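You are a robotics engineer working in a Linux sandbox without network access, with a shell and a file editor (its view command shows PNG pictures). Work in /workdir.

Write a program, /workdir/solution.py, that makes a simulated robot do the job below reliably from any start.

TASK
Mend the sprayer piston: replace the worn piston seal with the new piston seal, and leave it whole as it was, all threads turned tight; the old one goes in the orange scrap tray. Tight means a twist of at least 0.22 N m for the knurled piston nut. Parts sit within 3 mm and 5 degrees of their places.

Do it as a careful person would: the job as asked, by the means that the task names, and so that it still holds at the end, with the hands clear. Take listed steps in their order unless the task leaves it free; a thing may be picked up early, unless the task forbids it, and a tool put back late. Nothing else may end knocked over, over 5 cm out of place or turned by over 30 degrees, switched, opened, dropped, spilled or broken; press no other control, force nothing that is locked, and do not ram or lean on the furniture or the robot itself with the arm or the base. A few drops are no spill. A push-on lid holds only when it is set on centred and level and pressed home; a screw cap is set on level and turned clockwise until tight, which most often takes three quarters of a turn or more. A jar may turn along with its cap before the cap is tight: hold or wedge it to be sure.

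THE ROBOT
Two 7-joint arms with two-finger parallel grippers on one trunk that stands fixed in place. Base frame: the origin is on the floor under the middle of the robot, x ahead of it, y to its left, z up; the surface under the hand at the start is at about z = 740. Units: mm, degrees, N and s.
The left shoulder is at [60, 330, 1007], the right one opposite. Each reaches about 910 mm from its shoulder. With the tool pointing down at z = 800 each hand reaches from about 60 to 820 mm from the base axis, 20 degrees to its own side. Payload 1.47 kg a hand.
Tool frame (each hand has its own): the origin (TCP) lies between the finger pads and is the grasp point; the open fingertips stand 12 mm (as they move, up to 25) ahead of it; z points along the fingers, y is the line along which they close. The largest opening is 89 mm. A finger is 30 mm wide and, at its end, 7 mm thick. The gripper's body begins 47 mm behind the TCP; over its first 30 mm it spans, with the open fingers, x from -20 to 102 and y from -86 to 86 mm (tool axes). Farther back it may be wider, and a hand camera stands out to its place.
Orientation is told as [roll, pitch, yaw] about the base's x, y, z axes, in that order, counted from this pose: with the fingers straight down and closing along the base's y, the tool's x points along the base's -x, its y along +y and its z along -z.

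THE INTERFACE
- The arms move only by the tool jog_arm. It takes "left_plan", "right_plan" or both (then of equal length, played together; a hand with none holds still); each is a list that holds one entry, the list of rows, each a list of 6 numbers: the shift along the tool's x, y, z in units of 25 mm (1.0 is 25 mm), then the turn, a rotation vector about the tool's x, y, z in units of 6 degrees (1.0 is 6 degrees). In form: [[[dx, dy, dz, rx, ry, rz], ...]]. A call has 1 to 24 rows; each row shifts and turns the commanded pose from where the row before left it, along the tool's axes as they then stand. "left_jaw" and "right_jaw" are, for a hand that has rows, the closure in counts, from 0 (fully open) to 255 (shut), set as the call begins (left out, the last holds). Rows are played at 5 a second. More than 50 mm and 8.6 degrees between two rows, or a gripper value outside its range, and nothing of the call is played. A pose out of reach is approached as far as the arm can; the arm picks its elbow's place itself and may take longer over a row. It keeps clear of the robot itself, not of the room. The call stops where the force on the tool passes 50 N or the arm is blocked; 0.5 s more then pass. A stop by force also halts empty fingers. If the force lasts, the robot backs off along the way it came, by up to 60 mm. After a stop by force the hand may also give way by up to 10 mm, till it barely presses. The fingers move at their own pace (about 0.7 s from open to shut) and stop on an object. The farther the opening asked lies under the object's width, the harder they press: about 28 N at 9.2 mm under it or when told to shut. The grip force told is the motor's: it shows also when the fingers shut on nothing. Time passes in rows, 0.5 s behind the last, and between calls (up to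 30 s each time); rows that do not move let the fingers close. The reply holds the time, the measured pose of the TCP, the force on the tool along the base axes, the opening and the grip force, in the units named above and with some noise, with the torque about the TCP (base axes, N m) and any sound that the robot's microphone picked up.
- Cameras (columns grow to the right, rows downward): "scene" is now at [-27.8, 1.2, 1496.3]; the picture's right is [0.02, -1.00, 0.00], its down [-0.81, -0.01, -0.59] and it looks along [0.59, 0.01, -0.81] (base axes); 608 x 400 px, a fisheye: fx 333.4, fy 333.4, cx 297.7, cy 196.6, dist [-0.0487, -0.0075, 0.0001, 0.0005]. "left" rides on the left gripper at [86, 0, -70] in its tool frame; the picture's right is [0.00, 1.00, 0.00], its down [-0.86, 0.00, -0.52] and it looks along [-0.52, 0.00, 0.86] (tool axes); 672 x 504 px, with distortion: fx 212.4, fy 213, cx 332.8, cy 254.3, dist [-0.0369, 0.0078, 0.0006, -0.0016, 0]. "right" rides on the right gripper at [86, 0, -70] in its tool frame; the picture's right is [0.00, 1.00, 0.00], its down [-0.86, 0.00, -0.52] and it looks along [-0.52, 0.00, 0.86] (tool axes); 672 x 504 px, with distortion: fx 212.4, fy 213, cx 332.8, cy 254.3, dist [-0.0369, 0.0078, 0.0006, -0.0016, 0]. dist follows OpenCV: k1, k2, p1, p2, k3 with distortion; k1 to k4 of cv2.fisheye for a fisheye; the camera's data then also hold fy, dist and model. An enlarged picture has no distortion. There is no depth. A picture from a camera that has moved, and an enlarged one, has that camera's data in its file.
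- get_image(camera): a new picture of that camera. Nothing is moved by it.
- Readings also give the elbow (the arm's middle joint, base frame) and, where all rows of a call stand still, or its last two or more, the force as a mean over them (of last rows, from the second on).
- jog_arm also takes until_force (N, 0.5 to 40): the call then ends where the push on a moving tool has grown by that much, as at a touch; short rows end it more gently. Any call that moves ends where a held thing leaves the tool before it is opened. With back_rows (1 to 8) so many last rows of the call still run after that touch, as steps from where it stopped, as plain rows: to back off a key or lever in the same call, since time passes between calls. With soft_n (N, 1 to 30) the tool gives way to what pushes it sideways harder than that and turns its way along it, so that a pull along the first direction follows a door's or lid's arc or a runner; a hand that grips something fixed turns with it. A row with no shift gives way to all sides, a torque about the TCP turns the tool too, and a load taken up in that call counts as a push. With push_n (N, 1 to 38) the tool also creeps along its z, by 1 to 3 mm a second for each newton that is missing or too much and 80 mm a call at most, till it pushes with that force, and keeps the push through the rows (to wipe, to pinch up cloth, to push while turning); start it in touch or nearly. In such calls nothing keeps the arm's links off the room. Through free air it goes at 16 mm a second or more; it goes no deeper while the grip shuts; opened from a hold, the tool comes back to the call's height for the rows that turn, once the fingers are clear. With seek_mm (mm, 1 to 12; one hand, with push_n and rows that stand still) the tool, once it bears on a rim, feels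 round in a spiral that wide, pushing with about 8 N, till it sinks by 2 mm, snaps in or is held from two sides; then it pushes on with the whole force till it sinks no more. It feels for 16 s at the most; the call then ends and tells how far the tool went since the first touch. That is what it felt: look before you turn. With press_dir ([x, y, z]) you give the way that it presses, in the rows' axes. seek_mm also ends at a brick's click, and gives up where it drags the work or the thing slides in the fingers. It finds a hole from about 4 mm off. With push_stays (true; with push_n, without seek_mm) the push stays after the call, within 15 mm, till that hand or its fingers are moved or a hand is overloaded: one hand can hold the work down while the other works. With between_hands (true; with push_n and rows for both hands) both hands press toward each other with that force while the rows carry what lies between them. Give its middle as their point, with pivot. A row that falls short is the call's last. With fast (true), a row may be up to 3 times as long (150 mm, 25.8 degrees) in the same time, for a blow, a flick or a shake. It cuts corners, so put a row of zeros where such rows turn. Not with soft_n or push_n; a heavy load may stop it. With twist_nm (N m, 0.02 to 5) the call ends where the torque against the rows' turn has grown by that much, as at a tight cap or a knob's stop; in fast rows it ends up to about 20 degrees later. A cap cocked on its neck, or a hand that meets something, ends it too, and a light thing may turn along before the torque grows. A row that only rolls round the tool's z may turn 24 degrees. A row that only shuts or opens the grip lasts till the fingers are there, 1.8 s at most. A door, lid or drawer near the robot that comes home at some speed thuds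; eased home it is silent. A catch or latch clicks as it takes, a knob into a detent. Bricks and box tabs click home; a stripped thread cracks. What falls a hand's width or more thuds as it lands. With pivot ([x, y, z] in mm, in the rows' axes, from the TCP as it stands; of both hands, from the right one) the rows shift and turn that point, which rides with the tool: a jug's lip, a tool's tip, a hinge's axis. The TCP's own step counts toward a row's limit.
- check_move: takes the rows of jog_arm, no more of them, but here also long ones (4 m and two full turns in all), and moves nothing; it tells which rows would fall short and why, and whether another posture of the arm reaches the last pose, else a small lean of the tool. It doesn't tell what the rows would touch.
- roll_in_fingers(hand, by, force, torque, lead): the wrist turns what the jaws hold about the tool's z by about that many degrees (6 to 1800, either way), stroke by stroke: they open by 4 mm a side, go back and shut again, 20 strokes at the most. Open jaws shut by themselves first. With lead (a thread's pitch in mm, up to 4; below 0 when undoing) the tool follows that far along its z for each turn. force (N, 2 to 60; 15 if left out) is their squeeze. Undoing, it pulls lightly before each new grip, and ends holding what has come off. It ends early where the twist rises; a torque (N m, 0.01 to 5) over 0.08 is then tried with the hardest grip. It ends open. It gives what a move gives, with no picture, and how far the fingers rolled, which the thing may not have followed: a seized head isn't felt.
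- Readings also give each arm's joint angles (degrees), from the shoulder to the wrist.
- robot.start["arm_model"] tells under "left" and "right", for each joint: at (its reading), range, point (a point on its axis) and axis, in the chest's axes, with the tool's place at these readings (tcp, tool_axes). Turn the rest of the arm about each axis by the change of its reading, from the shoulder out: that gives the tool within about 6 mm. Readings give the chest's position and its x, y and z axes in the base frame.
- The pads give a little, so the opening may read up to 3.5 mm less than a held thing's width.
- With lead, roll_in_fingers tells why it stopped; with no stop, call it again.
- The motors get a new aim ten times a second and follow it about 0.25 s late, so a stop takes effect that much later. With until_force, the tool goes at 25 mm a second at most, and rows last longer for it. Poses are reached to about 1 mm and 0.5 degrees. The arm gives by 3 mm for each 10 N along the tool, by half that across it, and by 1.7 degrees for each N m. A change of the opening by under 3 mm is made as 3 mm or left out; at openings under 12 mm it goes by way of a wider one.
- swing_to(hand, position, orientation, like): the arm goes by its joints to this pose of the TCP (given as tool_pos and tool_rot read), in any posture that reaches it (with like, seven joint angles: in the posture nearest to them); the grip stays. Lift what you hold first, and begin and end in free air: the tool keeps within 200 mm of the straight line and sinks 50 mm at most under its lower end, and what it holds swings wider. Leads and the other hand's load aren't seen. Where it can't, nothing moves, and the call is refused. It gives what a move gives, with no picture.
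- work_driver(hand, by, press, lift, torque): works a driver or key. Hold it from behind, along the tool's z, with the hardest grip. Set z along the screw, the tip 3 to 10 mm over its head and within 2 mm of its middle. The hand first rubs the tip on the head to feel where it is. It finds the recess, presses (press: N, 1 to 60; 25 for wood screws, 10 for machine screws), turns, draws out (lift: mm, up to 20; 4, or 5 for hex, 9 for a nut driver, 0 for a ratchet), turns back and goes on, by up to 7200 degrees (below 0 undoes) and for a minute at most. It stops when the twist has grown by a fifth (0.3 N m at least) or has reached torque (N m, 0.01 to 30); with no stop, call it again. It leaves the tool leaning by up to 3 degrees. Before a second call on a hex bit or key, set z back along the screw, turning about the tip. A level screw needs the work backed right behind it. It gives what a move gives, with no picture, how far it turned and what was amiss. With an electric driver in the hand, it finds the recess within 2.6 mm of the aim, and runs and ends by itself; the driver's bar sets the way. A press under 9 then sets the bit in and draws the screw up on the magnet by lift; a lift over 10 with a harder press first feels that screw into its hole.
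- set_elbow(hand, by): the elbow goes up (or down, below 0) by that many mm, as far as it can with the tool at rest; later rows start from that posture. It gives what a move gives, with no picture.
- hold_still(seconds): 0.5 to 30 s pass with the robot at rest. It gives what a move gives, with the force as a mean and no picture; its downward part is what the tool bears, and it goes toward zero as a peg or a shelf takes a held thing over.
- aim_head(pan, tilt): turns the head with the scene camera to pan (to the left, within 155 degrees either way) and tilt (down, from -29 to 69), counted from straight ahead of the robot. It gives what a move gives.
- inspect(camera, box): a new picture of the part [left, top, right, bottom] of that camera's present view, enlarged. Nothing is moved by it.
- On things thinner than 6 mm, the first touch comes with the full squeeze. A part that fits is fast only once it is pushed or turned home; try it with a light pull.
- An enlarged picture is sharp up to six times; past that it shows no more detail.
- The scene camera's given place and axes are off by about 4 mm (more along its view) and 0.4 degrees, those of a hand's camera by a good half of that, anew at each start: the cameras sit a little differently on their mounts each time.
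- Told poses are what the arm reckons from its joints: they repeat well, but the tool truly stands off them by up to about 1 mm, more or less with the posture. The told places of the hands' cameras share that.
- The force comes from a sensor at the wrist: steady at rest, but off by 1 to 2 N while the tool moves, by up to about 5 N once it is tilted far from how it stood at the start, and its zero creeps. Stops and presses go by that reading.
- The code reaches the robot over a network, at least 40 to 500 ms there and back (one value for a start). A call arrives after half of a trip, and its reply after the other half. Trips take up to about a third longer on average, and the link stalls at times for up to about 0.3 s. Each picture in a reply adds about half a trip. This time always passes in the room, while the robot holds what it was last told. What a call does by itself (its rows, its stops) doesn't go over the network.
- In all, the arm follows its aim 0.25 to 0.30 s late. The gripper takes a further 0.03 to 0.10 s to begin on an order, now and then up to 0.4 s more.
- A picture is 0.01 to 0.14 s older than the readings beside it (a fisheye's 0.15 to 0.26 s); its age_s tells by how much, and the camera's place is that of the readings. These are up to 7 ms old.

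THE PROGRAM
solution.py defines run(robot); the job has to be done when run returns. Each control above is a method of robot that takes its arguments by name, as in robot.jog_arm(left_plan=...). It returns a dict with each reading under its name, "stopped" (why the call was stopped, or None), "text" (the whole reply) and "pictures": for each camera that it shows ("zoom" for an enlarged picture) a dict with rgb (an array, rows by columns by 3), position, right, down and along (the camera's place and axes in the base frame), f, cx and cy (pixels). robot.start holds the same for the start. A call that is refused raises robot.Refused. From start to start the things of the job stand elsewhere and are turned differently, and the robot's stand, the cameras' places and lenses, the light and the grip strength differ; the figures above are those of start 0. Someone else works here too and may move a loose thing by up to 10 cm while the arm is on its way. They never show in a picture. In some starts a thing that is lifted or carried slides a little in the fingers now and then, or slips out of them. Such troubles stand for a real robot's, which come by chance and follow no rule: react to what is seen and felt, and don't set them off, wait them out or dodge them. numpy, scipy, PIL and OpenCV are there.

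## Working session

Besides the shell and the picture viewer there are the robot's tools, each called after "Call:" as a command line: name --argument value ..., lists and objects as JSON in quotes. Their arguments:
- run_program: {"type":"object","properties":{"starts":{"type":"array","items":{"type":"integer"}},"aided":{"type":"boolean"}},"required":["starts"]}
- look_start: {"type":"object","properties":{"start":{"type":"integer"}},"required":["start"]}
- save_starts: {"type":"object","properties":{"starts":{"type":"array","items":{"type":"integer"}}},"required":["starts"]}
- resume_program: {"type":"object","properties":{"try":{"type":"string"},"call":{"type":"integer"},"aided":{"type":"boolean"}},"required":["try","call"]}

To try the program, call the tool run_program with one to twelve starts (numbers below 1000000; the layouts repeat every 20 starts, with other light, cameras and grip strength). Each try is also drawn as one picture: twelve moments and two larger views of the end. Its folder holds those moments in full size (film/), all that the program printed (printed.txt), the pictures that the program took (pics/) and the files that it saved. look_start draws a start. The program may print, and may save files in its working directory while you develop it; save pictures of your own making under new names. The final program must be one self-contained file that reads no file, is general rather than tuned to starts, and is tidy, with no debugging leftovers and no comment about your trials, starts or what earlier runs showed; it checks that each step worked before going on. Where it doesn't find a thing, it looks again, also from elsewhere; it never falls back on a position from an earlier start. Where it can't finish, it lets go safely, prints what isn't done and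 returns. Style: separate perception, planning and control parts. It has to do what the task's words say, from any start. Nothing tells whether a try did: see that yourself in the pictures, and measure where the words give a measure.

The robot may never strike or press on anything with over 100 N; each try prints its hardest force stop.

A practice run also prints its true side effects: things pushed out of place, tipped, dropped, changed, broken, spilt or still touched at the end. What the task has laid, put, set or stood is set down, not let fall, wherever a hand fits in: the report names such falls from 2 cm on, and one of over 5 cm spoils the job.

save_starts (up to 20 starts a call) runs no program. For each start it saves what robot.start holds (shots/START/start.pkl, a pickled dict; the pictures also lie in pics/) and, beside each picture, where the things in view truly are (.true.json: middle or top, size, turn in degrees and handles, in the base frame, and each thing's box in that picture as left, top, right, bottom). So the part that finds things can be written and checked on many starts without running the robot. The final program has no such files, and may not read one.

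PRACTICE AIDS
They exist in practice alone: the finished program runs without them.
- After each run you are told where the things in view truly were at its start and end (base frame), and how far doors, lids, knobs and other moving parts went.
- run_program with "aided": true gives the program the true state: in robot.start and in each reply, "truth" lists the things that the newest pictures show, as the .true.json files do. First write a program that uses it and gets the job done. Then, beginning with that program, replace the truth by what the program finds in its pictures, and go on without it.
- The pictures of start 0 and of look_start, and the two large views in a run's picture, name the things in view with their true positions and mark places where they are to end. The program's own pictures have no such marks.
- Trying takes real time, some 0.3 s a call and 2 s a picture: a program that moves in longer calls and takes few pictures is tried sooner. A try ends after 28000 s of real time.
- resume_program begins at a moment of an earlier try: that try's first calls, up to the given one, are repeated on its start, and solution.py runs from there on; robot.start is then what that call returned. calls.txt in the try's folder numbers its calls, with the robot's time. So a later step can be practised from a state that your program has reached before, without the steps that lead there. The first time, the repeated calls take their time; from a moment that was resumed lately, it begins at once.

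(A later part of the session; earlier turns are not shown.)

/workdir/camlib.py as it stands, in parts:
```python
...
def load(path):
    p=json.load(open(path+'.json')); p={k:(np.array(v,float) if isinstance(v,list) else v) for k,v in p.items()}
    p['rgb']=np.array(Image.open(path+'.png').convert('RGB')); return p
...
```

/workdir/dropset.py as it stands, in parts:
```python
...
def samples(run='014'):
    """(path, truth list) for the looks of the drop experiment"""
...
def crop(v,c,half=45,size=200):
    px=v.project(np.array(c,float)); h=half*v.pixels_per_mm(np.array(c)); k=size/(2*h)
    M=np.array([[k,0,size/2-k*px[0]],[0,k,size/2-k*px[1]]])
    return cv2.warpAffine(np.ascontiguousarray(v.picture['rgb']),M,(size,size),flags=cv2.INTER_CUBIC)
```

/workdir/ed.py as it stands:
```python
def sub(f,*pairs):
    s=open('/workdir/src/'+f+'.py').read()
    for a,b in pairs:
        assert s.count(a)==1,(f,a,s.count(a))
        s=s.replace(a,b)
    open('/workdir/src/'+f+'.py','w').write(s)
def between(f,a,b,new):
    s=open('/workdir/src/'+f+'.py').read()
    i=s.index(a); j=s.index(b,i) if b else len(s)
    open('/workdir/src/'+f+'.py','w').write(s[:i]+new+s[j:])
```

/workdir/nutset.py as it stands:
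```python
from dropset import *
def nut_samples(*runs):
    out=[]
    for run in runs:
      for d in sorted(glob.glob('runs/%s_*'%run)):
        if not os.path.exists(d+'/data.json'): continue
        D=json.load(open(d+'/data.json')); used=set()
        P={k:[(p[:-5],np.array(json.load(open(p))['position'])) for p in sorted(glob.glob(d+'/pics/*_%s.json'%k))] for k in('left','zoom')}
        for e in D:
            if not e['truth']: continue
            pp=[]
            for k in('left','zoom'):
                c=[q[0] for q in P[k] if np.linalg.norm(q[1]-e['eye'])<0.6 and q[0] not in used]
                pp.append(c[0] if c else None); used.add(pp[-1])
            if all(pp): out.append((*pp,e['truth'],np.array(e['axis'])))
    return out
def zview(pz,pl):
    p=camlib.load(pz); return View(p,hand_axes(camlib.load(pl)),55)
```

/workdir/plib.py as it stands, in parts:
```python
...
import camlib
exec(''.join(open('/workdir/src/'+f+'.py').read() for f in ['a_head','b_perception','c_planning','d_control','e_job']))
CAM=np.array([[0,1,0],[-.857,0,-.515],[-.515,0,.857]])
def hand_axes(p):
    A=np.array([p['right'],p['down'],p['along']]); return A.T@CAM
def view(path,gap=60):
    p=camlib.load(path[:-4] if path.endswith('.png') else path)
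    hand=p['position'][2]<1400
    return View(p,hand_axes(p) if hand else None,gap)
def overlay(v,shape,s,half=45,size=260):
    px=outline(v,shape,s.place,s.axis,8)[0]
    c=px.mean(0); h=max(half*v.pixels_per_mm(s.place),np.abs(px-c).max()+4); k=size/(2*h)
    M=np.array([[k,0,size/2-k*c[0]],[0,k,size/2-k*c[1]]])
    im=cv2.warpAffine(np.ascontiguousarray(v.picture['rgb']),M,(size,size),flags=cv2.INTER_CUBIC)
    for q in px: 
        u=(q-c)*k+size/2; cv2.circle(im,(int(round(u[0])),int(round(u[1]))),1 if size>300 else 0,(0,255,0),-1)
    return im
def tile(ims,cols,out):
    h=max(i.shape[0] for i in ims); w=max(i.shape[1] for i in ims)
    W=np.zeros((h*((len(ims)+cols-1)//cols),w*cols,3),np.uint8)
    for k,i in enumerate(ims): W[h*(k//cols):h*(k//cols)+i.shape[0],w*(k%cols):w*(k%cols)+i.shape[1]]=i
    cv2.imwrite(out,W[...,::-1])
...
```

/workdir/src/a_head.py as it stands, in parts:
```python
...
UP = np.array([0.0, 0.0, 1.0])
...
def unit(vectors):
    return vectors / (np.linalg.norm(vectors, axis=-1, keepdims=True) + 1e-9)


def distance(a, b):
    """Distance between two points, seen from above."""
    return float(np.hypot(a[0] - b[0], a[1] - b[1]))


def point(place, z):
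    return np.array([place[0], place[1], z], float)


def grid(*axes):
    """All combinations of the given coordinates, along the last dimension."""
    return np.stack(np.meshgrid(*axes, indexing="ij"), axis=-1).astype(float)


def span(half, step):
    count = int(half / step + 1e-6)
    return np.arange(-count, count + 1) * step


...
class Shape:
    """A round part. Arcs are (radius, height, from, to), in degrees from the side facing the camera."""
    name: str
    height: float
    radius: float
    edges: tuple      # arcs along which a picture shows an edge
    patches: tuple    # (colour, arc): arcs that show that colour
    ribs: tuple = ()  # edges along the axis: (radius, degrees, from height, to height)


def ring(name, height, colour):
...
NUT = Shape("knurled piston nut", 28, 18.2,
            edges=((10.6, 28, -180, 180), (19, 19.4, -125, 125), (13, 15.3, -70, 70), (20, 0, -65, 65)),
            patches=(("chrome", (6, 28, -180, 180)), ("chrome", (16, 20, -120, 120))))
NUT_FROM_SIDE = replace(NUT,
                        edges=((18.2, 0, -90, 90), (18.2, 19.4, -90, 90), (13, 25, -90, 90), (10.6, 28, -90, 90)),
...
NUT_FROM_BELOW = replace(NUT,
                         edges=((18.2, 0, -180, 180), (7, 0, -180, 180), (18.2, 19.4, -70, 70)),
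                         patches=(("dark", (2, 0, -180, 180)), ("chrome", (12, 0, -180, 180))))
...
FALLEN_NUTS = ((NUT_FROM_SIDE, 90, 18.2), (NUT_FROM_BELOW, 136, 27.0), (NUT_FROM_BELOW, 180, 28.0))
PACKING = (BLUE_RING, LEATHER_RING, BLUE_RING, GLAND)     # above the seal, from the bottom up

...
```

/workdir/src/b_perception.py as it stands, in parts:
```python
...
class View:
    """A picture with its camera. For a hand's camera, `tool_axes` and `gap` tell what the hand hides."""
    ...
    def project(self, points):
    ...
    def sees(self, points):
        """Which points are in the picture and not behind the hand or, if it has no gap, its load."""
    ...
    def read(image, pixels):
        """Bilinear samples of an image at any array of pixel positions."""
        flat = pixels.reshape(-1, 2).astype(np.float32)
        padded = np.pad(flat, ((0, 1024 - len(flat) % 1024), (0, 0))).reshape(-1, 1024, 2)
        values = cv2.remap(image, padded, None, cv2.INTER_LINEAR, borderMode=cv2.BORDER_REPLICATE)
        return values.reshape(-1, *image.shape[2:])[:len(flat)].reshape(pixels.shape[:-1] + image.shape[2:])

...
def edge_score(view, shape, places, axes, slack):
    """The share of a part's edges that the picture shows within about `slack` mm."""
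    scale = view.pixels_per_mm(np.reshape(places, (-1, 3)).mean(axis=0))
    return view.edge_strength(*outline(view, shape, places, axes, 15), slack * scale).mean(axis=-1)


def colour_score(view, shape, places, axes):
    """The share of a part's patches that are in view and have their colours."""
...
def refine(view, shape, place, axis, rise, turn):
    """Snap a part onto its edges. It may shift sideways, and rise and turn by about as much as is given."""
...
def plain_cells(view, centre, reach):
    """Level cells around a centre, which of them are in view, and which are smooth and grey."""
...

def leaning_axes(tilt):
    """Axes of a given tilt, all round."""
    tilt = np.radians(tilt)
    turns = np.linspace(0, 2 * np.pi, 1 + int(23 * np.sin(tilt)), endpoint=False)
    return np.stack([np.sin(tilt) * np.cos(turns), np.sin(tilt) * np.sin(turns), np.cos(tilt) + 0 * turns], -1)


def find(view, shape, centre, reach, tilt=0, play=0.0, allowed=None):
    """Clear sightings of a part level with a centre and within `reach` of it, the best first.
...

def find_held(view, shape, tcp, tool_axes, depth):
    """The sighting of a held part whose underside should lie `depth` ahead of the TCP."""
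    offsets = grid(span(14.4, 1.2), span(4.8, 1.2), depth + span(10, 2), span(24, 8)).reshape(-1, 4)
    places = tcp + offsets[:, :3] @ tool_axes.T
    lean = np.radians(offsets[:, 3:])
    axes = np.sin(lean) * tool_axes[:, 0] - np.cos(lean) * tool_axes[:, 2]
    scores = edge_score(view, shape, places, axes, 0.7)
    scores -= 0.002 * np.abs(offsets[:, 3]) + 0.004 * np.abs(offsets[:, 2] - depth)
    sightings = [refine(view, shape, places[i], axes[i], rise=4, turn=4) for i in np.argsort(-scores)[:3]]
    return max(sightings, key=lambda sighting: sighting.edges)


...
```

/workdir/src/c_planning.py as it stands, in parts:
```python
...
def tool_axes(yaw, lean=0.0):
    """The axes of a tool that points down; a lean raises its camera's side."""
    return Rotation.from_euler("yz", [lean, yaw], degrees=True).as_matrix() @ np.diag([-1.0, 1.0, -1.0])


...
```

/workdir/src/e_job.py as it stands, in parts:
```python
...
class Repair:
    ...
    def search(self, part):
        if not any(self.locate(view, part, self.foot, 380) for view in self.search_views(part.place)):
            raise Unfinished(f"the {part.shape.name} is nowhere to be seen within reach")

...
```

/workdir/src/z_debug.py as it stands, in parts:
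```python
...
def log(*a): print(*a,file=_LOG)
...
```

```bash
cd /workdir && grep -nE "TRUE|>> locate|>> find |FAULT|get_image|inspect|GRIP|pick/grip|release" runs/017_start148/log.txt | sed -n 20,140p | cut -c1-260
```

```text
66:   >> find ['knurled', '[658.7  48.4 752.6] e0.85 c0.80 tilt142.1', '[604.6  56.8 759.5] e0.80 c0.77 tilt139.2']
67:   >> find ['knurled']
68:   >> find ['knurled']
69:   >> find ['knurled']
70:   >> find ['knurled']
71:   >> find ['knurled']
72:   >> locate (True, 'knurled', [650.4, 45.9, 727.5], [-0.59, -0.18, -0.79])
76:50 None get_image left pick/approach/look
77:      TRUE new p[430, -37, 747] t0 blue [540, 70, 821] t0 leath[540, 70, 832] t0 blue [540, 70, 843] t0 brass[540, 70, 855] t0 knurl[374, 143, 759] t112 worn [540, 70, 809] t0 orang[511, -159, 752] t0
78:   >> find ['knurled']
79:   >> find ['knurled']
80:   >> find ['knurled']
81:   >> find ['knurled']
82:   >> locate (False, 'knurled', '', [-0.59, -0.18, -0.79])
84:52 None get_image left <genexpr>/search_views/look
85:      TRUE new p[430, -37, 747] t0 blue [540, 70, 821] t0 leath[540, 70, 832] t0 blue [540, 70, 843] t0 brass[540, 70, 855] t0 knurl[374, 143, 759] t112 worn [540, 70, 809] t0 orang[511, -159, 752] t0
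86:   >> find ['knurled', '[702.1  21.3 740.1] e0.66 c0.95 tilt0.0', '[434.4 446.6 740.1] e0.62 c0.81 tilt0.0']
87:   >> find ['knurled', '[512.6 108.7 765.6] e0.50 c0.77 tilt89.6', '[491.  120.5 772.1] e0.49 c0.75 tilt102.1']
88:   >> find ['knurled', '[379.9 129.2 768. ] e0.63 c1.00 tilt136.1']
89:   >> find ['knurled', '[507.7 121.9 772.3] e0.52 c0.67 tilt169.7']
90:   >> find ['knurled']
91:   >> find ['knurled']
92:   >> find ['knurled']
93:   >> find ['knurled']
94:   >> locate (True, 'knurled', [370.7, 126.2, 743.9], [-0.66, -0.21, -0.72])
98:55 None get_image left pick/approach/look
99:      TRUE new p[430, -37, 747] t0 blue [540, 70, 821] t0 leath[540, 70, 832] t0 blue [540, 70, 843] t0 brass[540, 70, 855] t0 knurl[374, 143, 759] t112 worn [540, 70, 809] t0 orang[511, -159, 752] t0
100:   >> find ['knurled']
101:   >> find ['knurled', '[375.1 156.7 756.5] e0.52 c1.00 tilt89.2']
102:   >> find ['knurled']
103:   >> find ['knurled']
104:   >> locate (True, 'knurled', [381.8, 144.4, 742.7], [0.47, -0.88, 0.01])
108:58 None get_image left pick/approach/look
109:      TRUE new p[430, -37, 747] t0 blue [540, 70, 821] t0 leath[540, 70, 832] t0 blue [540, 70, 843] t0 brass[540, 70, 855] t0 knurl[374, 143, 759] t112 worn [540, 70, 809] t0 orang[511, -159, 752] t0
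110:   >> find ['knurled']
111:   >> find ['knurled']
112:   >> find ['knurled', '[378.9 132.5 764.8] e0.53 c1.00 tilt148.9', '[375.1 135.2 751.4] e0.47 c1.00 tilt132.3']
113:   >> find ['knurled', '[378.1 131.8 761.5] e0.52 c1.00 tilt168.9']
114:   >> locate (True, 'knurled', [380.7, 125.5, 738.8], [0.13, -0.5, -0.86])
118:61 None get_image left pick/approach/look
119:      TRUE new p[430, -37, 747] t0 blue [540, 70, 821] t0 leath[540, 70, 832] t0 blue [540, 70, 843] t0 brass[540, 70, 855] t0 knurl[374, 143, 759] t112 worn [540, 70, 809] t0 orang[511, -159, 752] t0
120:   >> find ['knurled']
121:   >> find ['knurled']
122:   >> find ['knurled', '[377.8 131.9 762.6] e0.46 c1.00 tilt140.1']
123:   >> find ['knurled', '[377.4 132.9 760.1] e0.54 c1.00 tilt172.2']
124:   >> locate (True, 'knurled', [378.6, 134.4, 732.2], [0.08, 0.11, -0.99])
125:62 None inspect left pick/approach/look_closely
126:      TRUE new p[430, -37, 747] t0 blue [540, 70, 821] t0 leath[540, 70, 832] t0 blue [540, 70, 843] t0 brass[540, 70, 855] t0 knurl[374, 143, 759] t112 worn [540, 70, 809] t0 orang[511, -159, 752] t0
127:   >> find ['knurled']
128:   >> find ['knurled']
129:   >> find ['knurled']
130:   >> find ['knurled', '[379.2 130.  767.1] e0.49 c0.98 tilt176.2']
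131:   >> locate (True, 'knurled', [380.1, 130.3, 739.1], [0.06, 0.02, -1.0])
134:65 189.0 take/pick/grip l [380.0, 130.9, 767.1] [0.2, -0.2, 102.8] F [-0.8, 0.0, 0.1] Tz 0.01 w 35.5 27.9 j 54 -50 
136:67 None get_image left turn_up/park/look
137:      TRUE new p[430, -37, 747] t0 blue [540, 70, 821] t0 leath[540, 70, 832] t0 blue [540, 70, 843] t0 brass[540, 70, 855] t0 knurl[372, 155, 923] t110 worn [540, 70, 809] t0 orang[511, -159, 752] t0
143:72 200.5 park/lay_down/release l [375.4, 142.5, 772.1] [-0.1, 44.8, 104.3] F [0.0, -0.1, 0.6] Tz 0.0 w 48.6 0.1 j 108 -96 
148:76 None get_image left pick/approach/look
149:      TRUE new p[430, -37, 747] t0 blue [540, 70, 821] t0 leath[540, 70, 832] t0 blue [540, 70, 843] t0 brass[540, 70, 855] t0 knurl[373, 152, 754] t180 worn [540, 70, 809] t0 orang[511, -159, 752] t0
150:   >> find ['knurled']
151:   >> find ['knurled', '[363.5 142.2 766.2] e0.56 c1.00 tilt95.0']
152:   >> find ['knurled', '[372.3 152.1 766.9] e0.70 c0.94 tilt144.5', '[475.2  76.  767.4] e0.84 c0.64 tilt136.2']
153:   >> find ['knurled', '[372.  151.  770.4] e0.65 c0.90 tilt178.6']
154:   >> locate (True, 'knurled', [378.6, 157.3, 741.5], [0.45, 0.37, -0.81])
159:80 None get_image left pick/approach/look
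160:      TRUE new p[430, -37, 747] t0 blue [540, 70, 821] t0 leath[540, 70, 832] t0 blue [540, 70, 843] t0 brass[540, 70, 855] t0 knurl[373, 152, 754] t180 worn [540, 70, 809] t0 orang[511, -159, 752] t0
161:   >> find ['knurled', '[370.  148.8 740.1] e0.50 c1.00 tilt0.0']
162:   >> find ['knurled', '[379.4 168.8 772.3] e0.57 c1.00 tilt98.6']
163:   >> find ['knurled', '[313.4 148.3 767. ] e0.84 c0.87 tilt129.4', '[372.5 152.2 766.2] e0.71 c1.00 tilt134.1']
164:   >> find ['knurled', '[374.4 153.  769.4] e0.76 c1.00 tilt176.3']
165:   >> locate (True, 'knurled', [375.1, 153.6, 741.4], [0.04, 0.05, -1.0])
166:81 None inspect left pick/approach/look_closely
167:      TRUE new p[430, -37, 747] t0 blue [540, 70, 821] t0 leath[540, 70, 832] t0 blue [540, 70, 843] t0 brass[540, 70, 855] t0 knurl[373, 152, 754] t180 worn [540, 70, 809] t0 orang[511, -159, 752] t0
168:   >> find ['knurled', '[369.7 148.8 740.1] e0.46 c1.00 tilt0.0']
169:   >> find ['knurled', '[375.5 166.1 767.3] e0.45 c1.00 tilt95.9']
170:   >> find ['knurled', '[372.6 151.8 766.9] e0.63 c1.00 tilt132.3']
171:   >> find ['knurled', '[374.3 153.2 770.6] e0.75 c0.98 tilt178.7']
172:   >> locate (True, 'knurled', [374.6, 153.4, 742.6], [0.02, 0.01, -1.0])
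175:84 230.4 take/pick/grip l [374.6, 153.9, 770.3] [-0.1, -0.1, -138.6] F [0.1, -0.2, 0.0] Tz 0.01 w 35.8 28.1 j 34 70 
177:86 None get_image left turn_up/park/look
178:      TRUE new p[430, -37, 747] t0 blue [540, 70, 821] t0 leath[540, 70, 832] t0 blue [540, 70, 843] t0 brass[540, 70, 855] t0 knurl[375, 146, 915] t180 worn [540, 70, 809] t0 orang[511, -159, 752] t0
184:91 244.8 park/lay_down/release l [375.0, 143.4, 770.1] [0.2, 45.0, 104.0] F [0.0, 0.0, 0.5] Tz 0.0 w 48.3 0.1 j 108 -100 
189:95 None get_image left pick/approach/look
190:      TRUE new p[430, -37, 747] t0 blue [540, 70, 821] t0 leath[540, 70, 832] t0 blue [540, 70, 843] t0 brass[540, 70, 855] t0 knurl[377, 133, 757] t135 worn [540, 70, 809] t0 orang[511, -159, 752] t0
191:   >> find ['knurled']
192:   >> find ['knurled']
193:   >> find ['knurled', '[475.6  40.7 767.1] e0.84 c0.71 tilt136.1', '[373.4 141.2 770.2] e0.54 c1.00 tilt134.5']
194:   >> find ['knurled']
195:   >> locate (True, 'knurled', [465.9, 40.6, 743.1], [-0.69, -0.0, -0.72])
199:98 None get_image left pick/approach/look
200:      TRUE new p[430, -37, 747] t0 blue [540, 70, 821] t0 leath[540, 70, 832] t0 blue [540, 70, 843] t0 brass[540, 70, 855] t0 knurl[377, 133, 757] t135 worn [540, 70, 809] t0 orang[511, -159, 752] t0
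201:   >> find ['knurled']
202:   >> find ['knurled']
203:   >> find ['knurled', '[563.3  66.4 767.9] e0.66 c0.83 tilt130.4', '[546.6  70.5 769.6] e0.65 c0.71 tilt136.9']
204:   >> find ['knurled']
205:   >> locate (False, 'knurled', '', [-0.69, -0.0, -0.72])
207:100 None get_image left <genexpr>/search_views/look
208:      TRUE new p[430, -37, 747] t0 blue [540, 70, 821] t0 leath[540, 70, 832] t0 blue [540, 70, 843] t0 brass[540, 70, 855] t0 knurl[377, 133, 757] t135 worn [540, 70, 809] t0 orang[511, -159, 752] t0
209:   >> find ['knurled']
210:   >> find ['knurled', '[590.5  96.6 723.2] e0.52 c0.70 tilt91.6', '[584.7  92.8 730.5] e0.55 c0.64 tilt93.2']
211:   >> find ['knurled', '[598.7  99.4 757.6] e0.93 c0.76 tilt132.9', '[628.5 120.7 767. ] e0.53 c0.67 tilt131.4']
212:   >> find ['knurled', '[569.4  76.2 777.3] e0.52 c0.67 tilt172.3']
213:   >> find ['knurled']
214:   >> find ['knurled']
215:   >> find ['knurled']
216:   >> find ['knurled']
217:   >> locate (True, 'knurled', [589.6, 94.7, 734.0], [-0.65, -0.33, -0.68])
221:103 None get_image left pick/approach/look
222:      TRUE new p[430, -37, 747] t0 blue [540, 70, 821] t0 leath[540, 70, 832] t0 blue [540, 70, 843] t0 brass[540, 70, 855] t0 knurl[377, 133, 757] t135 worn [540, 70, 809] t0 orang[511, -159, 752] t0
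223:   >> find ['knurled', '[502.2  52.8 740.1] e0.47 c1.00 tilt0.0']
224:   >> find ['knurled', '[479.2  27.1 757.6] e0.53 c0.72 tilt91.8']
225:   >> find ['knurled', '[522.4  49.8 770.2] e0.55 c1.00 tilt138.9', '[461.    4.4 763.9] e0.79 c0.69 tilt146.9']
226:   >> find ['knurled']
227:   >> locate (True, 'knurled', [468.7, 4.2, 738.2], [0.55, -0.02, -0.84])
232:107 None get_image left pick/approach/look
233:      TRUE new p[430, -37, 747] t0 blue [540, 70, 821] t0 leath[540, 70, 832] t0 blue [540, 70, 843] t0 brass[540, 70, 855] t0 knurl[377, 133, 757] t135 worn [540, 70, 809] t0 orang[511, -159, 752] t0
234:   >> find ['knurled']
235:   >> find ['knurled']
236:   >> find ['knurled', '[ 454.1 -109.4  770.7] e0.53 c0.99 tilt125.2', '[479.6  83.7 775.5] e0.67 c0.64 tilt130.1']
237:   >> find ['knurled']
238:   >> find ['knurled']
```

```bash
cd /workdir && for f in runs/0{08,09,10,11,12,13,14,15,16,17}_*/log.txt; do [ -f $f ] && grep -H -B1 "left the tool" $f | grep -E "left the tool" | sed -e 's/runs\///; s/\/log.txt//' | cut -c1-150; done; ls runs | tr '\n' ' '
```

```text
011_start49:223 471.1 travel/move l [618.8, 143.2, 929.4] [0.2, 0.2, 51.8] F [0.2, -0.6, -0.5] Tz 0.03 w 32.9 0.0 j 20 -110 stopped in row 7 (left han
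013_start47:35 106.0 take/take_off/move l [539.9, -30.0, 929.9] [0.1, -0.1, -81.8] F [-0.1, 0.0, 0.1] Tz 0.0 w 24.3 0.0 j 62 125 stopped in row 1 (lef
013_start47:223 510.8 travel/move l [511.2, 103.4, 928.8] [0.0, 0.2, 43.3] F [-0.4, 0.0, -0.4] Tz 0.0 w 25.3 0.1 j 22 -110 stopped in row 5 (left hand
013_start49:38 118.9 park/travel/move l [507.5, 97.8, 929.2] [0.0, 0.0, 42.7] F [0.1, -0.6, 0.2] Tz 0.0 w 24.4 0.0 j 35 -111 stopped in row 8 (left ha
013_start61:40 117.9 park/lay_down/feel l [408.2, 148.6, 789.3] [0.3, -0.1, 42.3] F [-0.5, 0.3, 0.4] Tz 0.0 w 24.8 0.1 j 52 -113 until=5.0 stopped in 
013_start63:80 191.2 park/lay_down/feel l [347.6, 134.1, 784.5] [-0.1, -0.1, 35.6] F [0.0, -0.3, 0.1] Tz 0.01 w 32.4 0.1 j 56 -109 until=5.0 stopped i
013_start65:49 131.5 take/take_off/feel l [439.2, 119.7, 911.7] [0.5, 0.1, 40.6] F [0.0, -0.1, 0.1] Tz 0.0 w 32.5 0.0 j 40 -110 until=25 stopped in ro
013_start75:50 133.8 take/take_off/feel l [590.1, 121.1, 911.6] [-0.1, 0.3, 48.5] F [0.2, 0.1, 0.1] Tz -0.01 w 32.4 0.0 j 39 -116 until=25 stopped in 
013_start75:97 222.3 take/take_off/feel l [589.4, 121.0, 882.4] [-0.4, 0.0, 48.4] F [0.4, -0.2, -0.2] Tz -0.01 w 32.8 0.0 j 36 -116 until=25 stopped i
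013_start75:120 267.5 take/take_off/feel l [589.4, 120.7, 878.7] [0.4, -0.1, 48.5] F [0.1, 0.1, -0.2] Tz 0.0 w 32.8 0.0 j 35 -115 until=25 stopped in 
017_start150:38 120.6 take/take_off/move l [540.9, 69.3, 929.1] [-0.3, 0.0, -73.6] F [0.2, -0.2, 0.4] Tz 0.0 w 24.5 0.1 j 53 128 stopped in row 1 (lef
002_start0 003_start0 004_start0 005_start0 006_start0 007_start0 007_start13 007_start15 008_start0 008_start1 008_start3 008_start8 009_start20 009_start21 009_start22 009_start23 009_start24 009_start25 009_start26 009_start27 009_start28 009_start29 009_start30 009_start31 010_start32 010_start33 010_start34 010_start35 010_start36 010_start37 010_start38 010_start39 011_start40 011_start41 011_start44 011_start47 011_start49 011_start52 011_start55 011_start58 012_start47 012_start49 012_start52 012_start55 013_start47 013_start49 013_start60 013_start61 013_start62 013_start63 013_start64 013_start65 013_start66 013_start71 013_start75 013_start78 014_start100 014_start108 014_start110 014_start113 014_start114 014_start116 014_start117 014_start119 015_start128 015_start130 015_start133 015_start134 015_start136 015_start137 016_start78 017_start148 017_start150 017_start153 017_start156 017_start157 017_start159 
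```

```bash
cd /workdir && cat dropset.py show.py digest.py ed.py && ls runs/017_start148 runs/017_start148/pics | head -40; diff bak/src_013/e_job.py src/e_job.py | wc -l
```

```text
from plib import *
def samples(run='014'):
    """(path, truth list) for the looks of the drop experiment"""
    out=[]
    for d in sorted(glob.glob('runs/%s_*'%run)):
        D=json.load(open(d+'/data.json')); pics=sorted(glob.glob(d+'/pics/*_left.json'))+sorted(glob.glob(d+'/pics/*_right.json'))
        P=[(p,np.array(json.load(open(p))['position'])) for p in pics]
        foot=np.array([float(x) for x in open(d+'/exp.txt').readline().split('[')[1].split(']')[0].split()])
        for e in D:
            p=min(P,key=lambda q:np.linalg.norm(q[1]-e['eye']))[0]
            out.append((p[:-5],e['truth'],e['part'],foot))
    return out
def crop(v,c,half=45,size=200):
    px=v.project(np.array(c,float)); h=half*v.pixels_per_mm(np.array(c)); k=size/(2*h)
    M=np.array([[k,0,size/2-k*px[0]],[0,k,size/2-k*px[1]]])
    return cv2.warpAffine(np.ascontiguousarray(v.picture['rgb']),M,(size,size),flags=cv2.INTER_CUBIC)
import sys,re
d,a,b=sys.argv[1],int(sys.argv[2]),int(sys.argv[3]); on=False
for l in open('runs/%s/log.txt'%d):
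    m=re.match(r'(\d+) ',l)
    if m: on=a<=int(m[1])<=b
    if on and ('TRUE' not in l or len(sys.argv)>4):
        l=l.replace('; the commanded pose is now the measured one','').replace('(left hand): ','').replace('the force on the tool changed by as much as was asked','FORCE').replace('stopped in ','').replace(', ',' ').replace('the left tool went since the first touch','went')
        print(l.rstrip()[:230])
import sys,glob,re,numpy as np
for d in sorted(glob.glob('runs/%s_*'%sys.argv[1])):
    L=open(d+'/log.txt').read().split('\n'); ev=[]
    F=0;j=[];off=[];pk=0
    for l in L:
        m=re.search(r' F \[(.*?)\].* j (-?\d+) (-?\d+)',l)
        if m: 
            f=np.linalg.norm(eval(m[1])); j.append((int(m[2]),int(m[3])))
            if f>F: F=f; Fl=' '.join(l.split()[:3:2])
        if 'left the tool' in l or 'thud' in l or 'crack' in l or 'REFUSED' in l or 'seek=' in l or 'blocked' in l or 'short' in l or 'out of reach' in l: ev.append(re.sub(r'; the commanded pose is now the measured one','',l)[:250])
        if 'find_dropped/release' in l and 'left the tool' not in ''.join(ev[-1:]): ev.append(l[:200])
        if '>> find_held' in l: 
            o=eval(re.search(r'\[.*?\]',l)[0]); e=re.search(r' e(\S+) .*tilt([\d.]+)',l); off.append('%.0f/%.0f/%s/%.0f'%(o[0],o[2],e[1][2:],float(e[2])))
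    n=lambda s:sum(s in l for l in L)
    j=np.array(j); foot=[l for l in L if 'measure_piston (True' in l]
    print(d[5:],'maxF %.0f'%F,Fl,'j1',j[:,0].min(),j[:,0].max(),'j7',j[:,1].min(),j[:,1].max(),'looks',n('pick/look'),'search',n('search_views/look')+n('search_views/head'),'parks',n('is_bare'),'bad',n('is_bare False'),'wring',n('>> wring'),re.findall(r'feel_nut_top ([\d.]+)$','\n'.join(L),re.M),np.round(eval(re.search(r'\[.*\]',foot[0])[0]),1)[:2] if foot else None)
    if len(sys.argv)>2: print('    ',*off)
    for e in ev: print('     !',e)
def sub(f,*pairs):
    s=open('/workdir/src/'+f+'.py').read()
    for a,b in pairs:
        assert s.count(a)==1,(f,a,s.count(a))
        s=s.replace(a,b)
    open('/workdir/src/'+f+'.py','w').write(s)
def between(f,a,b,new):
    s=open('/workdir/src/'+f+'.py').read()
    i=s.index(a); j=s.index(b,i) if b else len(s)
    open('/workdir/src/'+f+'.py','w').write(s[:i]+new+s[j:])
runs/017_start148:
calls.txt
film
film.png
log.txt
pics
printed.txt
solution.py

runs/017_start148/pics:
000_left.json
000_left.png
000_right.json
000_right.png
000_scene.json
000_scene.png
004_zoom.json
004_zoom.png
007_left.json
007_left.png
010_left.json
010_left.png
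065_left.json
065_left.png
069_left.json
069_left.png
072_left.json
072_left.png
076_left.json
076_left.png
080_left.json
080_left.png
083_left.json
083_left.png
084_zoom.json
084_zoom.png
091_left.json
091_left.png
101_left.json
101_left.png
465
```

```bash
cd /workdir && cat > looks17.py <<'EOF'
from plib import *
import re
def looks(run='017'):
    """(picture path, kind, nut centre, nut tilt, foot, tray centre) for hand looks"""
    out=[]
    for d in sorted(glob.glob('runs/%s_*'%run)):
        L=open(d+'/log.txt').read().split('\n')
        pics=sorted(p[:-5] for p in glob.glob(d+'/pics/*.json') if not os.path.basename(p).startswith('000'))
        ev=[(i,l) for i,l in enumerate(L) if re.match(r'\d+ \S+ (get_image|inspect)',l)]
        if len(ev)!=len(pics): print(d,len(ev),len(pics))
        foot=[l for l in L if 'measure_piston (True' in l][0]; foot=np.array(eval(re.search(r'\[.*\]',foot)[0]))
        for (i,l),p in zip(ev,pics):
            if 'TRUE' not in L[i+1]: continue
            T={}
            for m in re.finditer(r'([a-z][a-z ]{4})\[(.*?)\] t(\S+)',L[i+1]): T.setdefault(m[1].strip(),[]).append((np.array(eval(m[2]),float)+0.5,eval(m[3])))
            out.append(dict(path=p,who=l.split()[-1],cam=l.split()[3],call=l.split()[2],T=T,foot=foot))
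    return out
if __name__=='__main__':
    import collections
    S=looks(); print(len(S))
    print(collections.Counter((s['T']['knurl'][0][1]) for s in S if 'knurl' in s['T'] and s['T']['knurl'][0][0][2]<790))
    print(collections.Counter((s['call'],s['cam'],s['who']) for s in S))
    print(sorted(set((s['path'][9:17],tuple(s['T']['knurl'][0][0]),s['T']['knurl'][0][1]) for s in S if 'knurl' in s['T'] and s['T']['knurl'][0][0][2]<790)))
EOF
python3 looks17.py; python3 - <<'EOF'
import sys; sys.path.insert(0,'/workdir')
import os; os.chdir('/workdir')
from nutset import *
import collections
print(collections.Counter(t['tilt'] for p,T,part,foot in samples('014') for t in T if 'knurl' in t['name'] and 'knurl' in part))
S=nut_samples('015'); print(len(S)); print(S[0]); print([(s[2]['tilt'] if isinstance(s[2],dict) else s[2][0]['tilt']) for s in S])
EOF
```

```text
144
Counter({180: 33, 111: 27, 135: 22, 137: 20, 90: 10, 112: 7})
Counter({('get_image', 'left', 'pick/approach/look'): 76, ('inspect', 'left', 'pick/approach/look_closely'): 16, ('get_image', 'left', 'survey/measure_piston/look'): 12, ('get_image', 'right', 'pick/approach/look'): 11, ('get_image', 'left', '<genexpr>/search_views/look'): 10, ('get_image', 'left', 'turn_up/park/look'): 7, ('inspect', 'scene', 'survey/head_views'): 6, ('get_image', 'right', '<genexpr>/search_views/look'): 3, ('inspect', 'scene', '<genexpr>/search_views/head_views'): 2, ('inspect', 'right', 'pick/approach/look_closely'): 1})
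[('start148', (np.float64(373.5), np.float64(152.5), np.float64(754.5)), 180), ('start148', (np.float64(374.5), np.float64(143.5), np.float64(759.5)), 112), ('start148', (np.float64(377.5), np.float64(133.5), np.float64(757.5)), 135), ('start150', (np.float64(424.5), np.float64(120.5), np.float64(759.5)), 90), ('start153', (np.float64(375.5), np.float64(182.5), np.float64(757.5)), 137), ('start153', (np.float64(385.5), np.float64(183.5), np.float64(754.5)), 180), ('start153', (np.float64(399.5), np.float64(148.5), np.float64(754.5)), 180), ('start156', (np.float64(374.5), np.float64(68.5), np.float64(759.5)), 111), ('start157', (np.float64(450.5), np.float64(203.5), np.float64(754.5)), 180), ('start157', (np.float64(451.5), np.float64(203.5), np.float64(754.5)), 180), ('start157', (np.float64(476.5), np.float64(175.5), np.float64(757.5)), 135), ('start157', (np.float64(502.5), np.float64(142.5), np.float64(754.5)), 180), ('start159', (np.float64(308.5), np.float64(101.5), np.float64(759.5)), 90)]
Counter({90: 12, 136: 6, 180: 3, 0: 3})
12
('runs/015_start136/pics/064_left', 'runs/015_start136/pics/065_zoom', {'name': 'knurled piston nut', 'centre': [416.0, 19.0, 754.0], 'size': [37.0, 37.0, 28.0], 'yaw': -9.0, 'tilt': 180, 'foot_top_z': [740.0, 768.0]}, array([ 0.40082642,  0.91615401, -0.        ]))
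[180, 180, 180, 180, 137, 137, 90, 90, 90, 90, 0, 0]
```

```bash
cd /workdir && cat > t9.py <<'EOF'
from looks17 import *
from dropset import crop
S=looks(); ims=[]
for s in S:
    if 'knurl' not in s['T'] or s['T']['knurl'][0][0][2]>790 or s['cam']=='scene': continue
    c,t=s['T']['knurl'][0]
    p=camlib.load(s['path']); v=View(p)
    if np.linalg.norm(v.eye-c)>240: continue
    px=v.project(c)
    if not(0<px[0]<v.rgb.shape[1] and 0<px[1]<v.rgb.shape[0]): continue
    im=crop(v,c,35,150); cv2.putText(im,'%s %d %s'%(s['path'][14:17],t,s['path'].split('/')[-1][:5]),(2,12),0,0.42,(255,255,0),1); ims.append(im)
print(len(ims)); tile(ims[:60],10,'v/a.png')
EOF
python3 t9.py
```

```text
53
```

View /workdir/v/a.png

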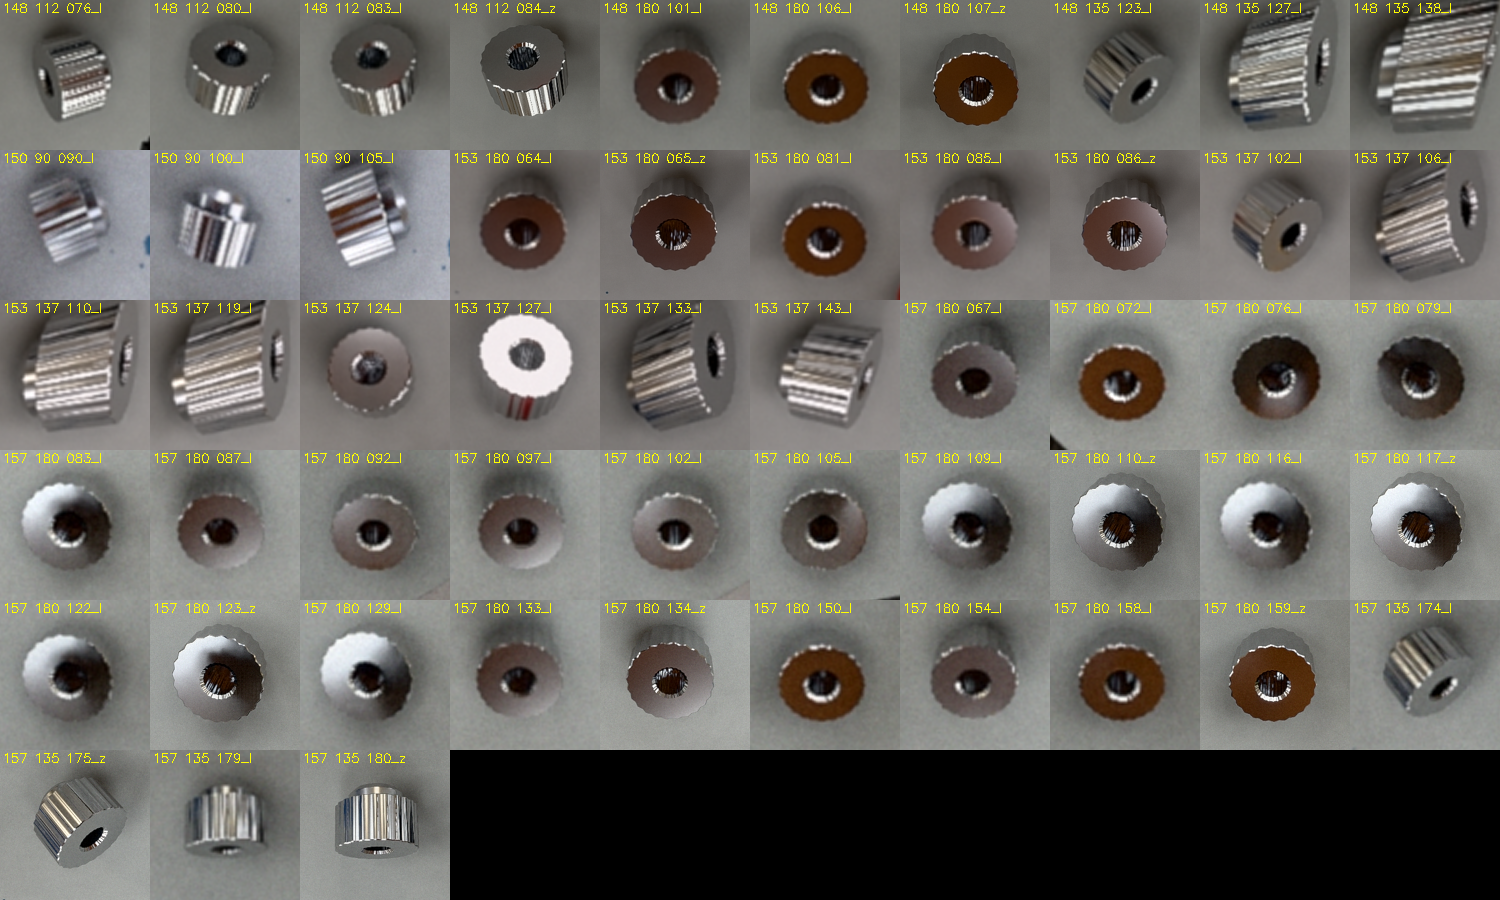

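```bash
cd /workdir && cat > t9.py <<'EOF'
from looks17 import *
S=looks(); ims=[]
for s in S:
    if 'knurl' not in s['T'] or s['T']['knurl'][0][0][2]>790 or s['call']!='get_image' or 'approach' not in s['who']: continue
    c,t=s['T']['knurl'][0]
    v=view(s['path'],55); tcp=v.eye-v.tool_axes@np.array([86,0,-70.])
    r=find(v,NUT_FROM_BELOW,point(tcp,767),120,136,play=2)
    for x in r[:1]:
        if distance(x.place,c)>25:
            im=overlay(v,NUT_FROM_BELOW,x,40,200); phi=np.degrees(np.arccos(unit(v.eye-x.place)@x.axis))
            cv2.putText(im,'e%.2f aspect %.0f'%(x.edges,phi),(2,12),0,0.45,(255,255,0),1); ims.append(im)
    if len(ims)>=14: break
tile(ims,7,'v/a.png')
EOF
python3 t9.py
```

```text
(no output)
```

View /workdir/v/a.png

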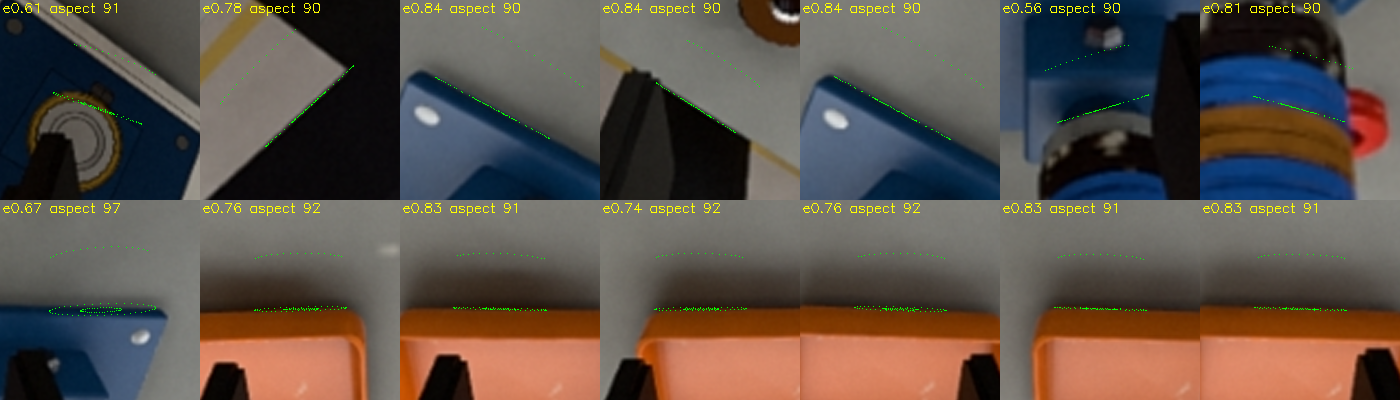

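```bash
cd /workdir && cp -r src bak/src_017 && python3 - <<'EOF'
from ed import *
sub('a_head',('''    ribs: tuple = ()  # edges along the axis: (radius, degrees, from height, to height)
''','''    ribs: tuple = ()  # edges along the axis: (radius, degrees, from height, to height)
    aspect: tuple = (0, 180)     # it looks like this from within these angles to its axis
'''))
between('a_head','NUT_FROM_SIDE =','PACKING =','''KNURL = tuple((18.2, angle, 2, 19) for angle in (-88, -50, -30, -10, 10, 30, 50, 88))
FALLEN_NUT = (     # seen from the side, aslant from below, and from right below
    replace(NUT, aspect=(55, 118), ribs=KNURL, patches=(("chrome", (18, 10, -60, 60)),),
            edges=((18.2, 0, -90, 90), (18.2, 19.4, -90, 90), (10.6, 28, -75, 75))),
    replace(NUT, aspect=(112, 150), ribs=KNURL, patches=(("chrome", (18, 10, -60, 60)),),
            edges=((18.2, 0, -120, 120), (7, 0, -180, 180), (18.2, 19.4, -90, 90))),
    replace(NUT, aspect=(140, 180), patches=(("dark", (2, 0, -180, 180)), ("chrome", (12, 0, -180, 180))),
            edges=((18.2, 0, -180, 180), (7, 0, -180, 180), (18.2, 19.4, -70, 70))))
FALLEN_TILTS, FALLEN_MIDDLE = (90, 112, 135, 180), 17.5     # how it comes to rest, and its middle's height
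''')
between('b_perception','def leaning_axes','def find_held','''def leaning_axes(tilts):
    """Axes of the given tilts, all round."""
    return np.array([(np.sin(tilt) * np.cos(turn), np.sin(tilt) * np.sin(turn), np.cos(tilt))
                     for tilt in np.radians(tilts)
                     for turn in np.linspace(0, 2 * np.pi, 1 + int(23 * np.sin(tilt)), endpoint=False)])


def in_aspect(view, shape, places, axis):
    angle = np.degrees(np.arccos(np.clip(unit(view.eye - places) @ axis, -1, 1)))
    return (angle >= shape.aspect[0]) & (angle <= shape.aspect[1])


def find(view, shape, centre, reach, tilts=(0,), play=0.0, allowed=None):
    """Clear sightings of a part level with a centre and within `reach` of it, the best first.

    Its height and tilt may be off by about `play`. `allowed` tells of places whether it can be there."""
    axes = leaning_axes(tilts)
    middles, likely, plain = plain_cells(view, centre + shape.height / 2 * UP, reach)
    likely &= ndimage.uniform_filter(1.0 - plain, 13) > 0.25
    if allowed:
        likely &= allowed(middles)
    scores = np.zeros((len(axes), *likely.shape))
    for axis, layer in zip(axes, scores):
        places = middles - shape.height / 2 * axis
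        fitting = likely & in_aspect(view, shape, places, axis)
        fitting[fitting] = colour_score(view, shape, places[fitting], axis) > 0.5
        if fitting.any():
            layer[fitting] = edge_score(view, shape, places[fitting], axis, 1.2)
    best, axes = scores.max(axis=0), axes[scores.argmax(axis=0)]
    peaks = np.argwhere((best == ndimage.maximum_filter(best, 11)) & (best > 0.2))
    sightings = []
    for peak in sorted(map(tuple, peaks), key=lambda peak: -best[peak])[:4]:
        axis = axes[peak]
        nearby = middles[peak] - shape.height / 2 * axis + grid(span(2.5, 0.5), span(2.5, 0.5), [0]).reshape(-1, 3)
        place = nearby[edge_score(view, shape, nearby, axis, 0.5).argmax()]
        sightings.append(refine(view, shape, place, axis, rise=play, turn=2 * play))
    clear = [sighting for sighting in sightings if sighting.edges > 0.45 and sighting.colour > 0.6]
    return sorted(clear, key=lambda sighting: -sighting.score)


def find_loose(view, shape, centre, reach, allowed):
    """Sightings of a part that lies at the level of a centre. The nut may have fallen over at allowed places."""
    sightings = find(view, shape, centre, reach)
    if shape is NUT:
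        raised = centre + (FALLEN_MIDDLE - NUT.height / 2) * UP
        for looks in FALLEN_NUT:
            sightings += find(view, looks, raised, reach, FALLEN_TILTS, play=2, allowed=allowed)
    for sighting in sightings:
        sighting.place = sighting.place + (sighting.axis - UP) * shape.height / 2
    return sightings


''')
EOF
cat > t10.py <<'EOF'
from looks17 import *
from multiprocessing import Pool
import sys
S=[s for s in looks() if 'knurl' in s['T'] and s['T']['knurl'][0][0][2]<790 and s['cam']!='scene']
def mk(s):
    if s['call']=='inspect':
        n=int(os.path.basename(s['path'])[:3]); pl=s['path'][:-8]+'%03d_%s'%(n-1,s['cam'])
        return View(camlib.load(s['path']),hand_axes(camlib.load(pl)),55)
    return view(s['path'],55)
def job(s):
    c,t=s['T']['knurl'][0]; v=mk(s)
    if not v.sees(c) or np.linalg.norm(v.eye-c)>260: return None
    t0=time.time()
    r=sorted(find_loose(v,NUT,point(c,740),15 if s['call']=='inspect' else 120,None),key=lambda x:-x.score)
    good=[x for x in r if distance(x.place,c)<15]; bad=[x for x in r if distance(x.place,c)>=15]
    return (s['path'][14:17]+'/'+s['path'].split('/')[-1][:5],t,'d%.0f'%np.linalg.norm(v.eye-c),'%.1fs'%(time.time()-t0),
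        *['[%.0f yaw%.0f e%.2f err%.0f]'%(x.tilt,np.degrees(np.arctan2(x.axis[1],x.axis[0])),x.score,distance(x.place,c)) for x in good[:3]],'| bad',*['%.0f:%.2f'%(x.tilt,x.score) for x in bad[:2]])
if __name__=='__main__':
    with Pool(os.cpu_count()) as p:
        for r in p.map(job,S):
            if r: print(*r)
EOF
nproc; time python3 t10.py
```

```text
2
148/065_l 112 d256 7.3s [108 yaw111 e0.56 err2] | bad
148/076_l 112 d192 6.2s [84 yaw-68 e0.53 err11] [111 yaw97 e0.50 err7] | bad
148/080_l 112 d189 7.1s [111 yaw103 e0.58 err3] [172 yaw-105 e0.53 err13] | bad
148/083_l 112 d197 7.2s [112 yaw110 e0.57 err2] [172 yaw35 e0.56 err12] [112 yaw112 e0.52 err1] | bad
148/084_z 112 d197 2.2s [113 yaw116 e0.60 err3] [113 yaw111 e0.52 err2] | bad
148/101_l 180 d194 6.8s [120 yaw45 e0.72 err11] [120 yaw48 e0.50 err12] [95 yaw30 e0.47 err1] | bad
148/106_l 180 d195 6.6s [176 yaw48 e0.76 err2] [173 yaw26 e0.55 err2] [0 yaw-103 e0.50 err5] | bad 102:0.51 91:0.37
148/107_z 180 d195 2.0s [179 yaw32 e0.74 err1] [176 yaw30 e0.60 err1] [0 yaw-98 e0.46 err5] | bad
148/123_l 135 d187 6.2s [130 yaw-70 e0.64 err5] [136 yaw-84 e0.46 err5] | bad
148/127_l 135 d192 4.3s [137 yaw-71 e0.55 err5] | bad
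148/138_l 135 d213 4.9s [141 yaw-66 e0.56 err6] [92 yaw90 e0.47 err6] | bad
150/090_l 90 d175 5.4s [92 yaw114 e0.47 err1] | bad
150/092_l 90 d255 5.9s [104 yaw-66 e0.51 err1] | bad
150/100_l 90 d174 5.9s [112 yaw111 e0.52 err8] [126 yaw-62 e0.49 err6] | bad
150/105_l 90 d152 7.6s [112 yaw103 e0.55 err8] [113 yaw-48 e0.47 err5] | bad
153/064_l 180 d191 7.8s [131 yaw40 e0.69 err8] [124 yaw49 e0.55 err10] [95 yaw34 e0.47 err2] | bad 170:0.59
153/065_z 180 d191 1.7s [134 yaw34 e0.52 err7] [123 yaw36 e0.50 err9] | bad
153/081_l 180 d195 7.4s [176 yaw14 e0.70 err0] [171 yaw-126 e0.52 err7] [95 yaw-147 e0.50 err7] | bad
153/085_l 180 d196 7.6s [178 yaw-113 e0.66 err5] [170 yaw-117 e0.53 err7] | bad
153/086_z 180 d197 2.1s [180 yaw-31 e0.52 err4] [179 yaw-155 e0.51 err3] | bad
153/102_l 137 d187 7.9s [131 yaw-60 e0.57 err4] | bad 176:0.48
153/106_l 137 d190 6.0s [138 yaw-60 e0.52 err4] | bad
153/110_l 137 d205 6.3s [133 yaw-61 e0.52 err4] | bad 146:0.47
153/119_l 137 d202 6.8s [132 yaw-62 e0.56 err4] | bad
153/124_l 137 d189 7.5s [145 yaw-76 e0.51 err2] [150 yaw-118 e0.50 err7] | bad 135:0.40
153/127_l 137 d171 9.1s [138 yaw-59 e0.69 err1] [0 yaw111 e0.57 err4] | bad 169:0.65 144:0.54
153/133_l 137 d186 6.2s [134 yaw-61 e0.51 err1] | bad
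153/143_l 137 d220 7.2s [133 yaw-65 e0.53 err6] [116 yaw55 e0.32 err4] | bad 163:0.80 0:0.43
153/170_l 137 d249 9.2s [132 yaw180 e0.48 err10] | bad 131:0.45
156/064_l 111 d257 7.8s [106 yaw104 e0.54 err4] [118 yaw98 e0.47 err4] | bad
157/067_l 180 d195 6.3s [179 yaw-111 e0.66 err6] [145 yaw90 e0.59 err12] [126 yaw36 e0.52 err13] | bad
157/072_l 180 d194 8.0s [127 yaw-121 e0.72 err9] [175 yaw-133 e0.49 err2] [92 yaw-124 e0.49 err2] | bad
157/076_l 180 d182 6.9s [177 yaw-17 e0.66 err4] [137 yaw-45 e0.51 err1] [0 yaw-74 e0.48 err7] | bad
157/079_l 180 d183 6.7s [136 yaw161 e0.66 err6] [143 yaw133 e0.51 err9] | bad
157/083_l 180 d182 7.3s [173 yaw-59 e0.63 err4] | bad
157/087_l 180 d194 6.8s [172 yaw152 e0.61 err7] | bad
157/092_l 180 d194 7.4s [179 yaw-88 e0.63 err5] [143 yaw-166 e0.51 err11] | bad
157/097_l 180 d195 7.2s [172 yaw170 e0.58 err8] | bad
157/102_l 180 d193 7.6s [130 yaw153 e0.64 err6] [141 yaw-161 e0.46 err10] | bad
157/105_l 180 d187 7.2s [176 yaw-23 e0.73 err5] [144 yaw-139 e0.52 err10] | bad
157/109_l 180 d183 8.2s [176 yaw-62 e0.64 err4] [139 yaw-174 e0.47 err8] | bad
157/110_z 180 d183 1.8s [178 yaw-80 e0.66 err4] | bad
157/116_l 180 d183 7.7s [176 yaw-63 e0.64 err4] | bad
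157/117_z 180 d183 1.7s [178 yaw-92 e0.60 err4] | bad
157/122_l 180 d183 7.0s [136 yaw139 e0.66 err7] [138 yaw-85 e0.48 err1] | bad
157/123_z 180 d183 1.8s [136 yaw147 e0.68 err7] | bad
157/129_l 180 d181 8.2s [177 yaw-65 e0.63 err4] | bad
157/133_l 180 d194 7.9s [172 yaw161 e0.61 err8] | bad 94:0.35
157/134_z 180 d194 1.9s [178 yaw-165 e0.51 err7] | bad
157/150_l 180 d194 6.6s [130 yaw-119 e0.61 err7] [173 yaw-129 e0.52 err2] | bad 106:0.50 163:0.43
157/154_l 180 d199 6.9s [114 yaw43 e0.70 err7] [179 yaw-107 e0.60 err6] [171 yaw-145 e0.50 err8] | bad 168:0.52
157/158_l 180 d193 7.4s [176 yaw18 e0.72 err5] [119 yaw-149 e0.50 err10] [94 yaw-104 e0.45 err2] | bad
157/159_z 180 d193 2.1s [178 yaw-7 e0.73 err4] | bad
157/174_l 135 d189 7.0s [130 yaw-71 e0.64 err3] | bad
157/175_z 135 d189 1.9s [132 yaw-71 e0.59 err3] | bad
157/179_l 135 d191 7.3s [139 yaw-71 e0.45 err1] | bad
157/180_z 135 d191 1.7s [178 yaw88 e0.48 err4] [138 yaw-84 e0.48 err2] | bad
159/063_l 90 d256 8.0s [95 yaw96 e0.51 err6] [0 yaw-178 e0.47 err8] | bad 133:0.47
real	3m12.253s
user	5m45.241s
sys	0m7.016s
```

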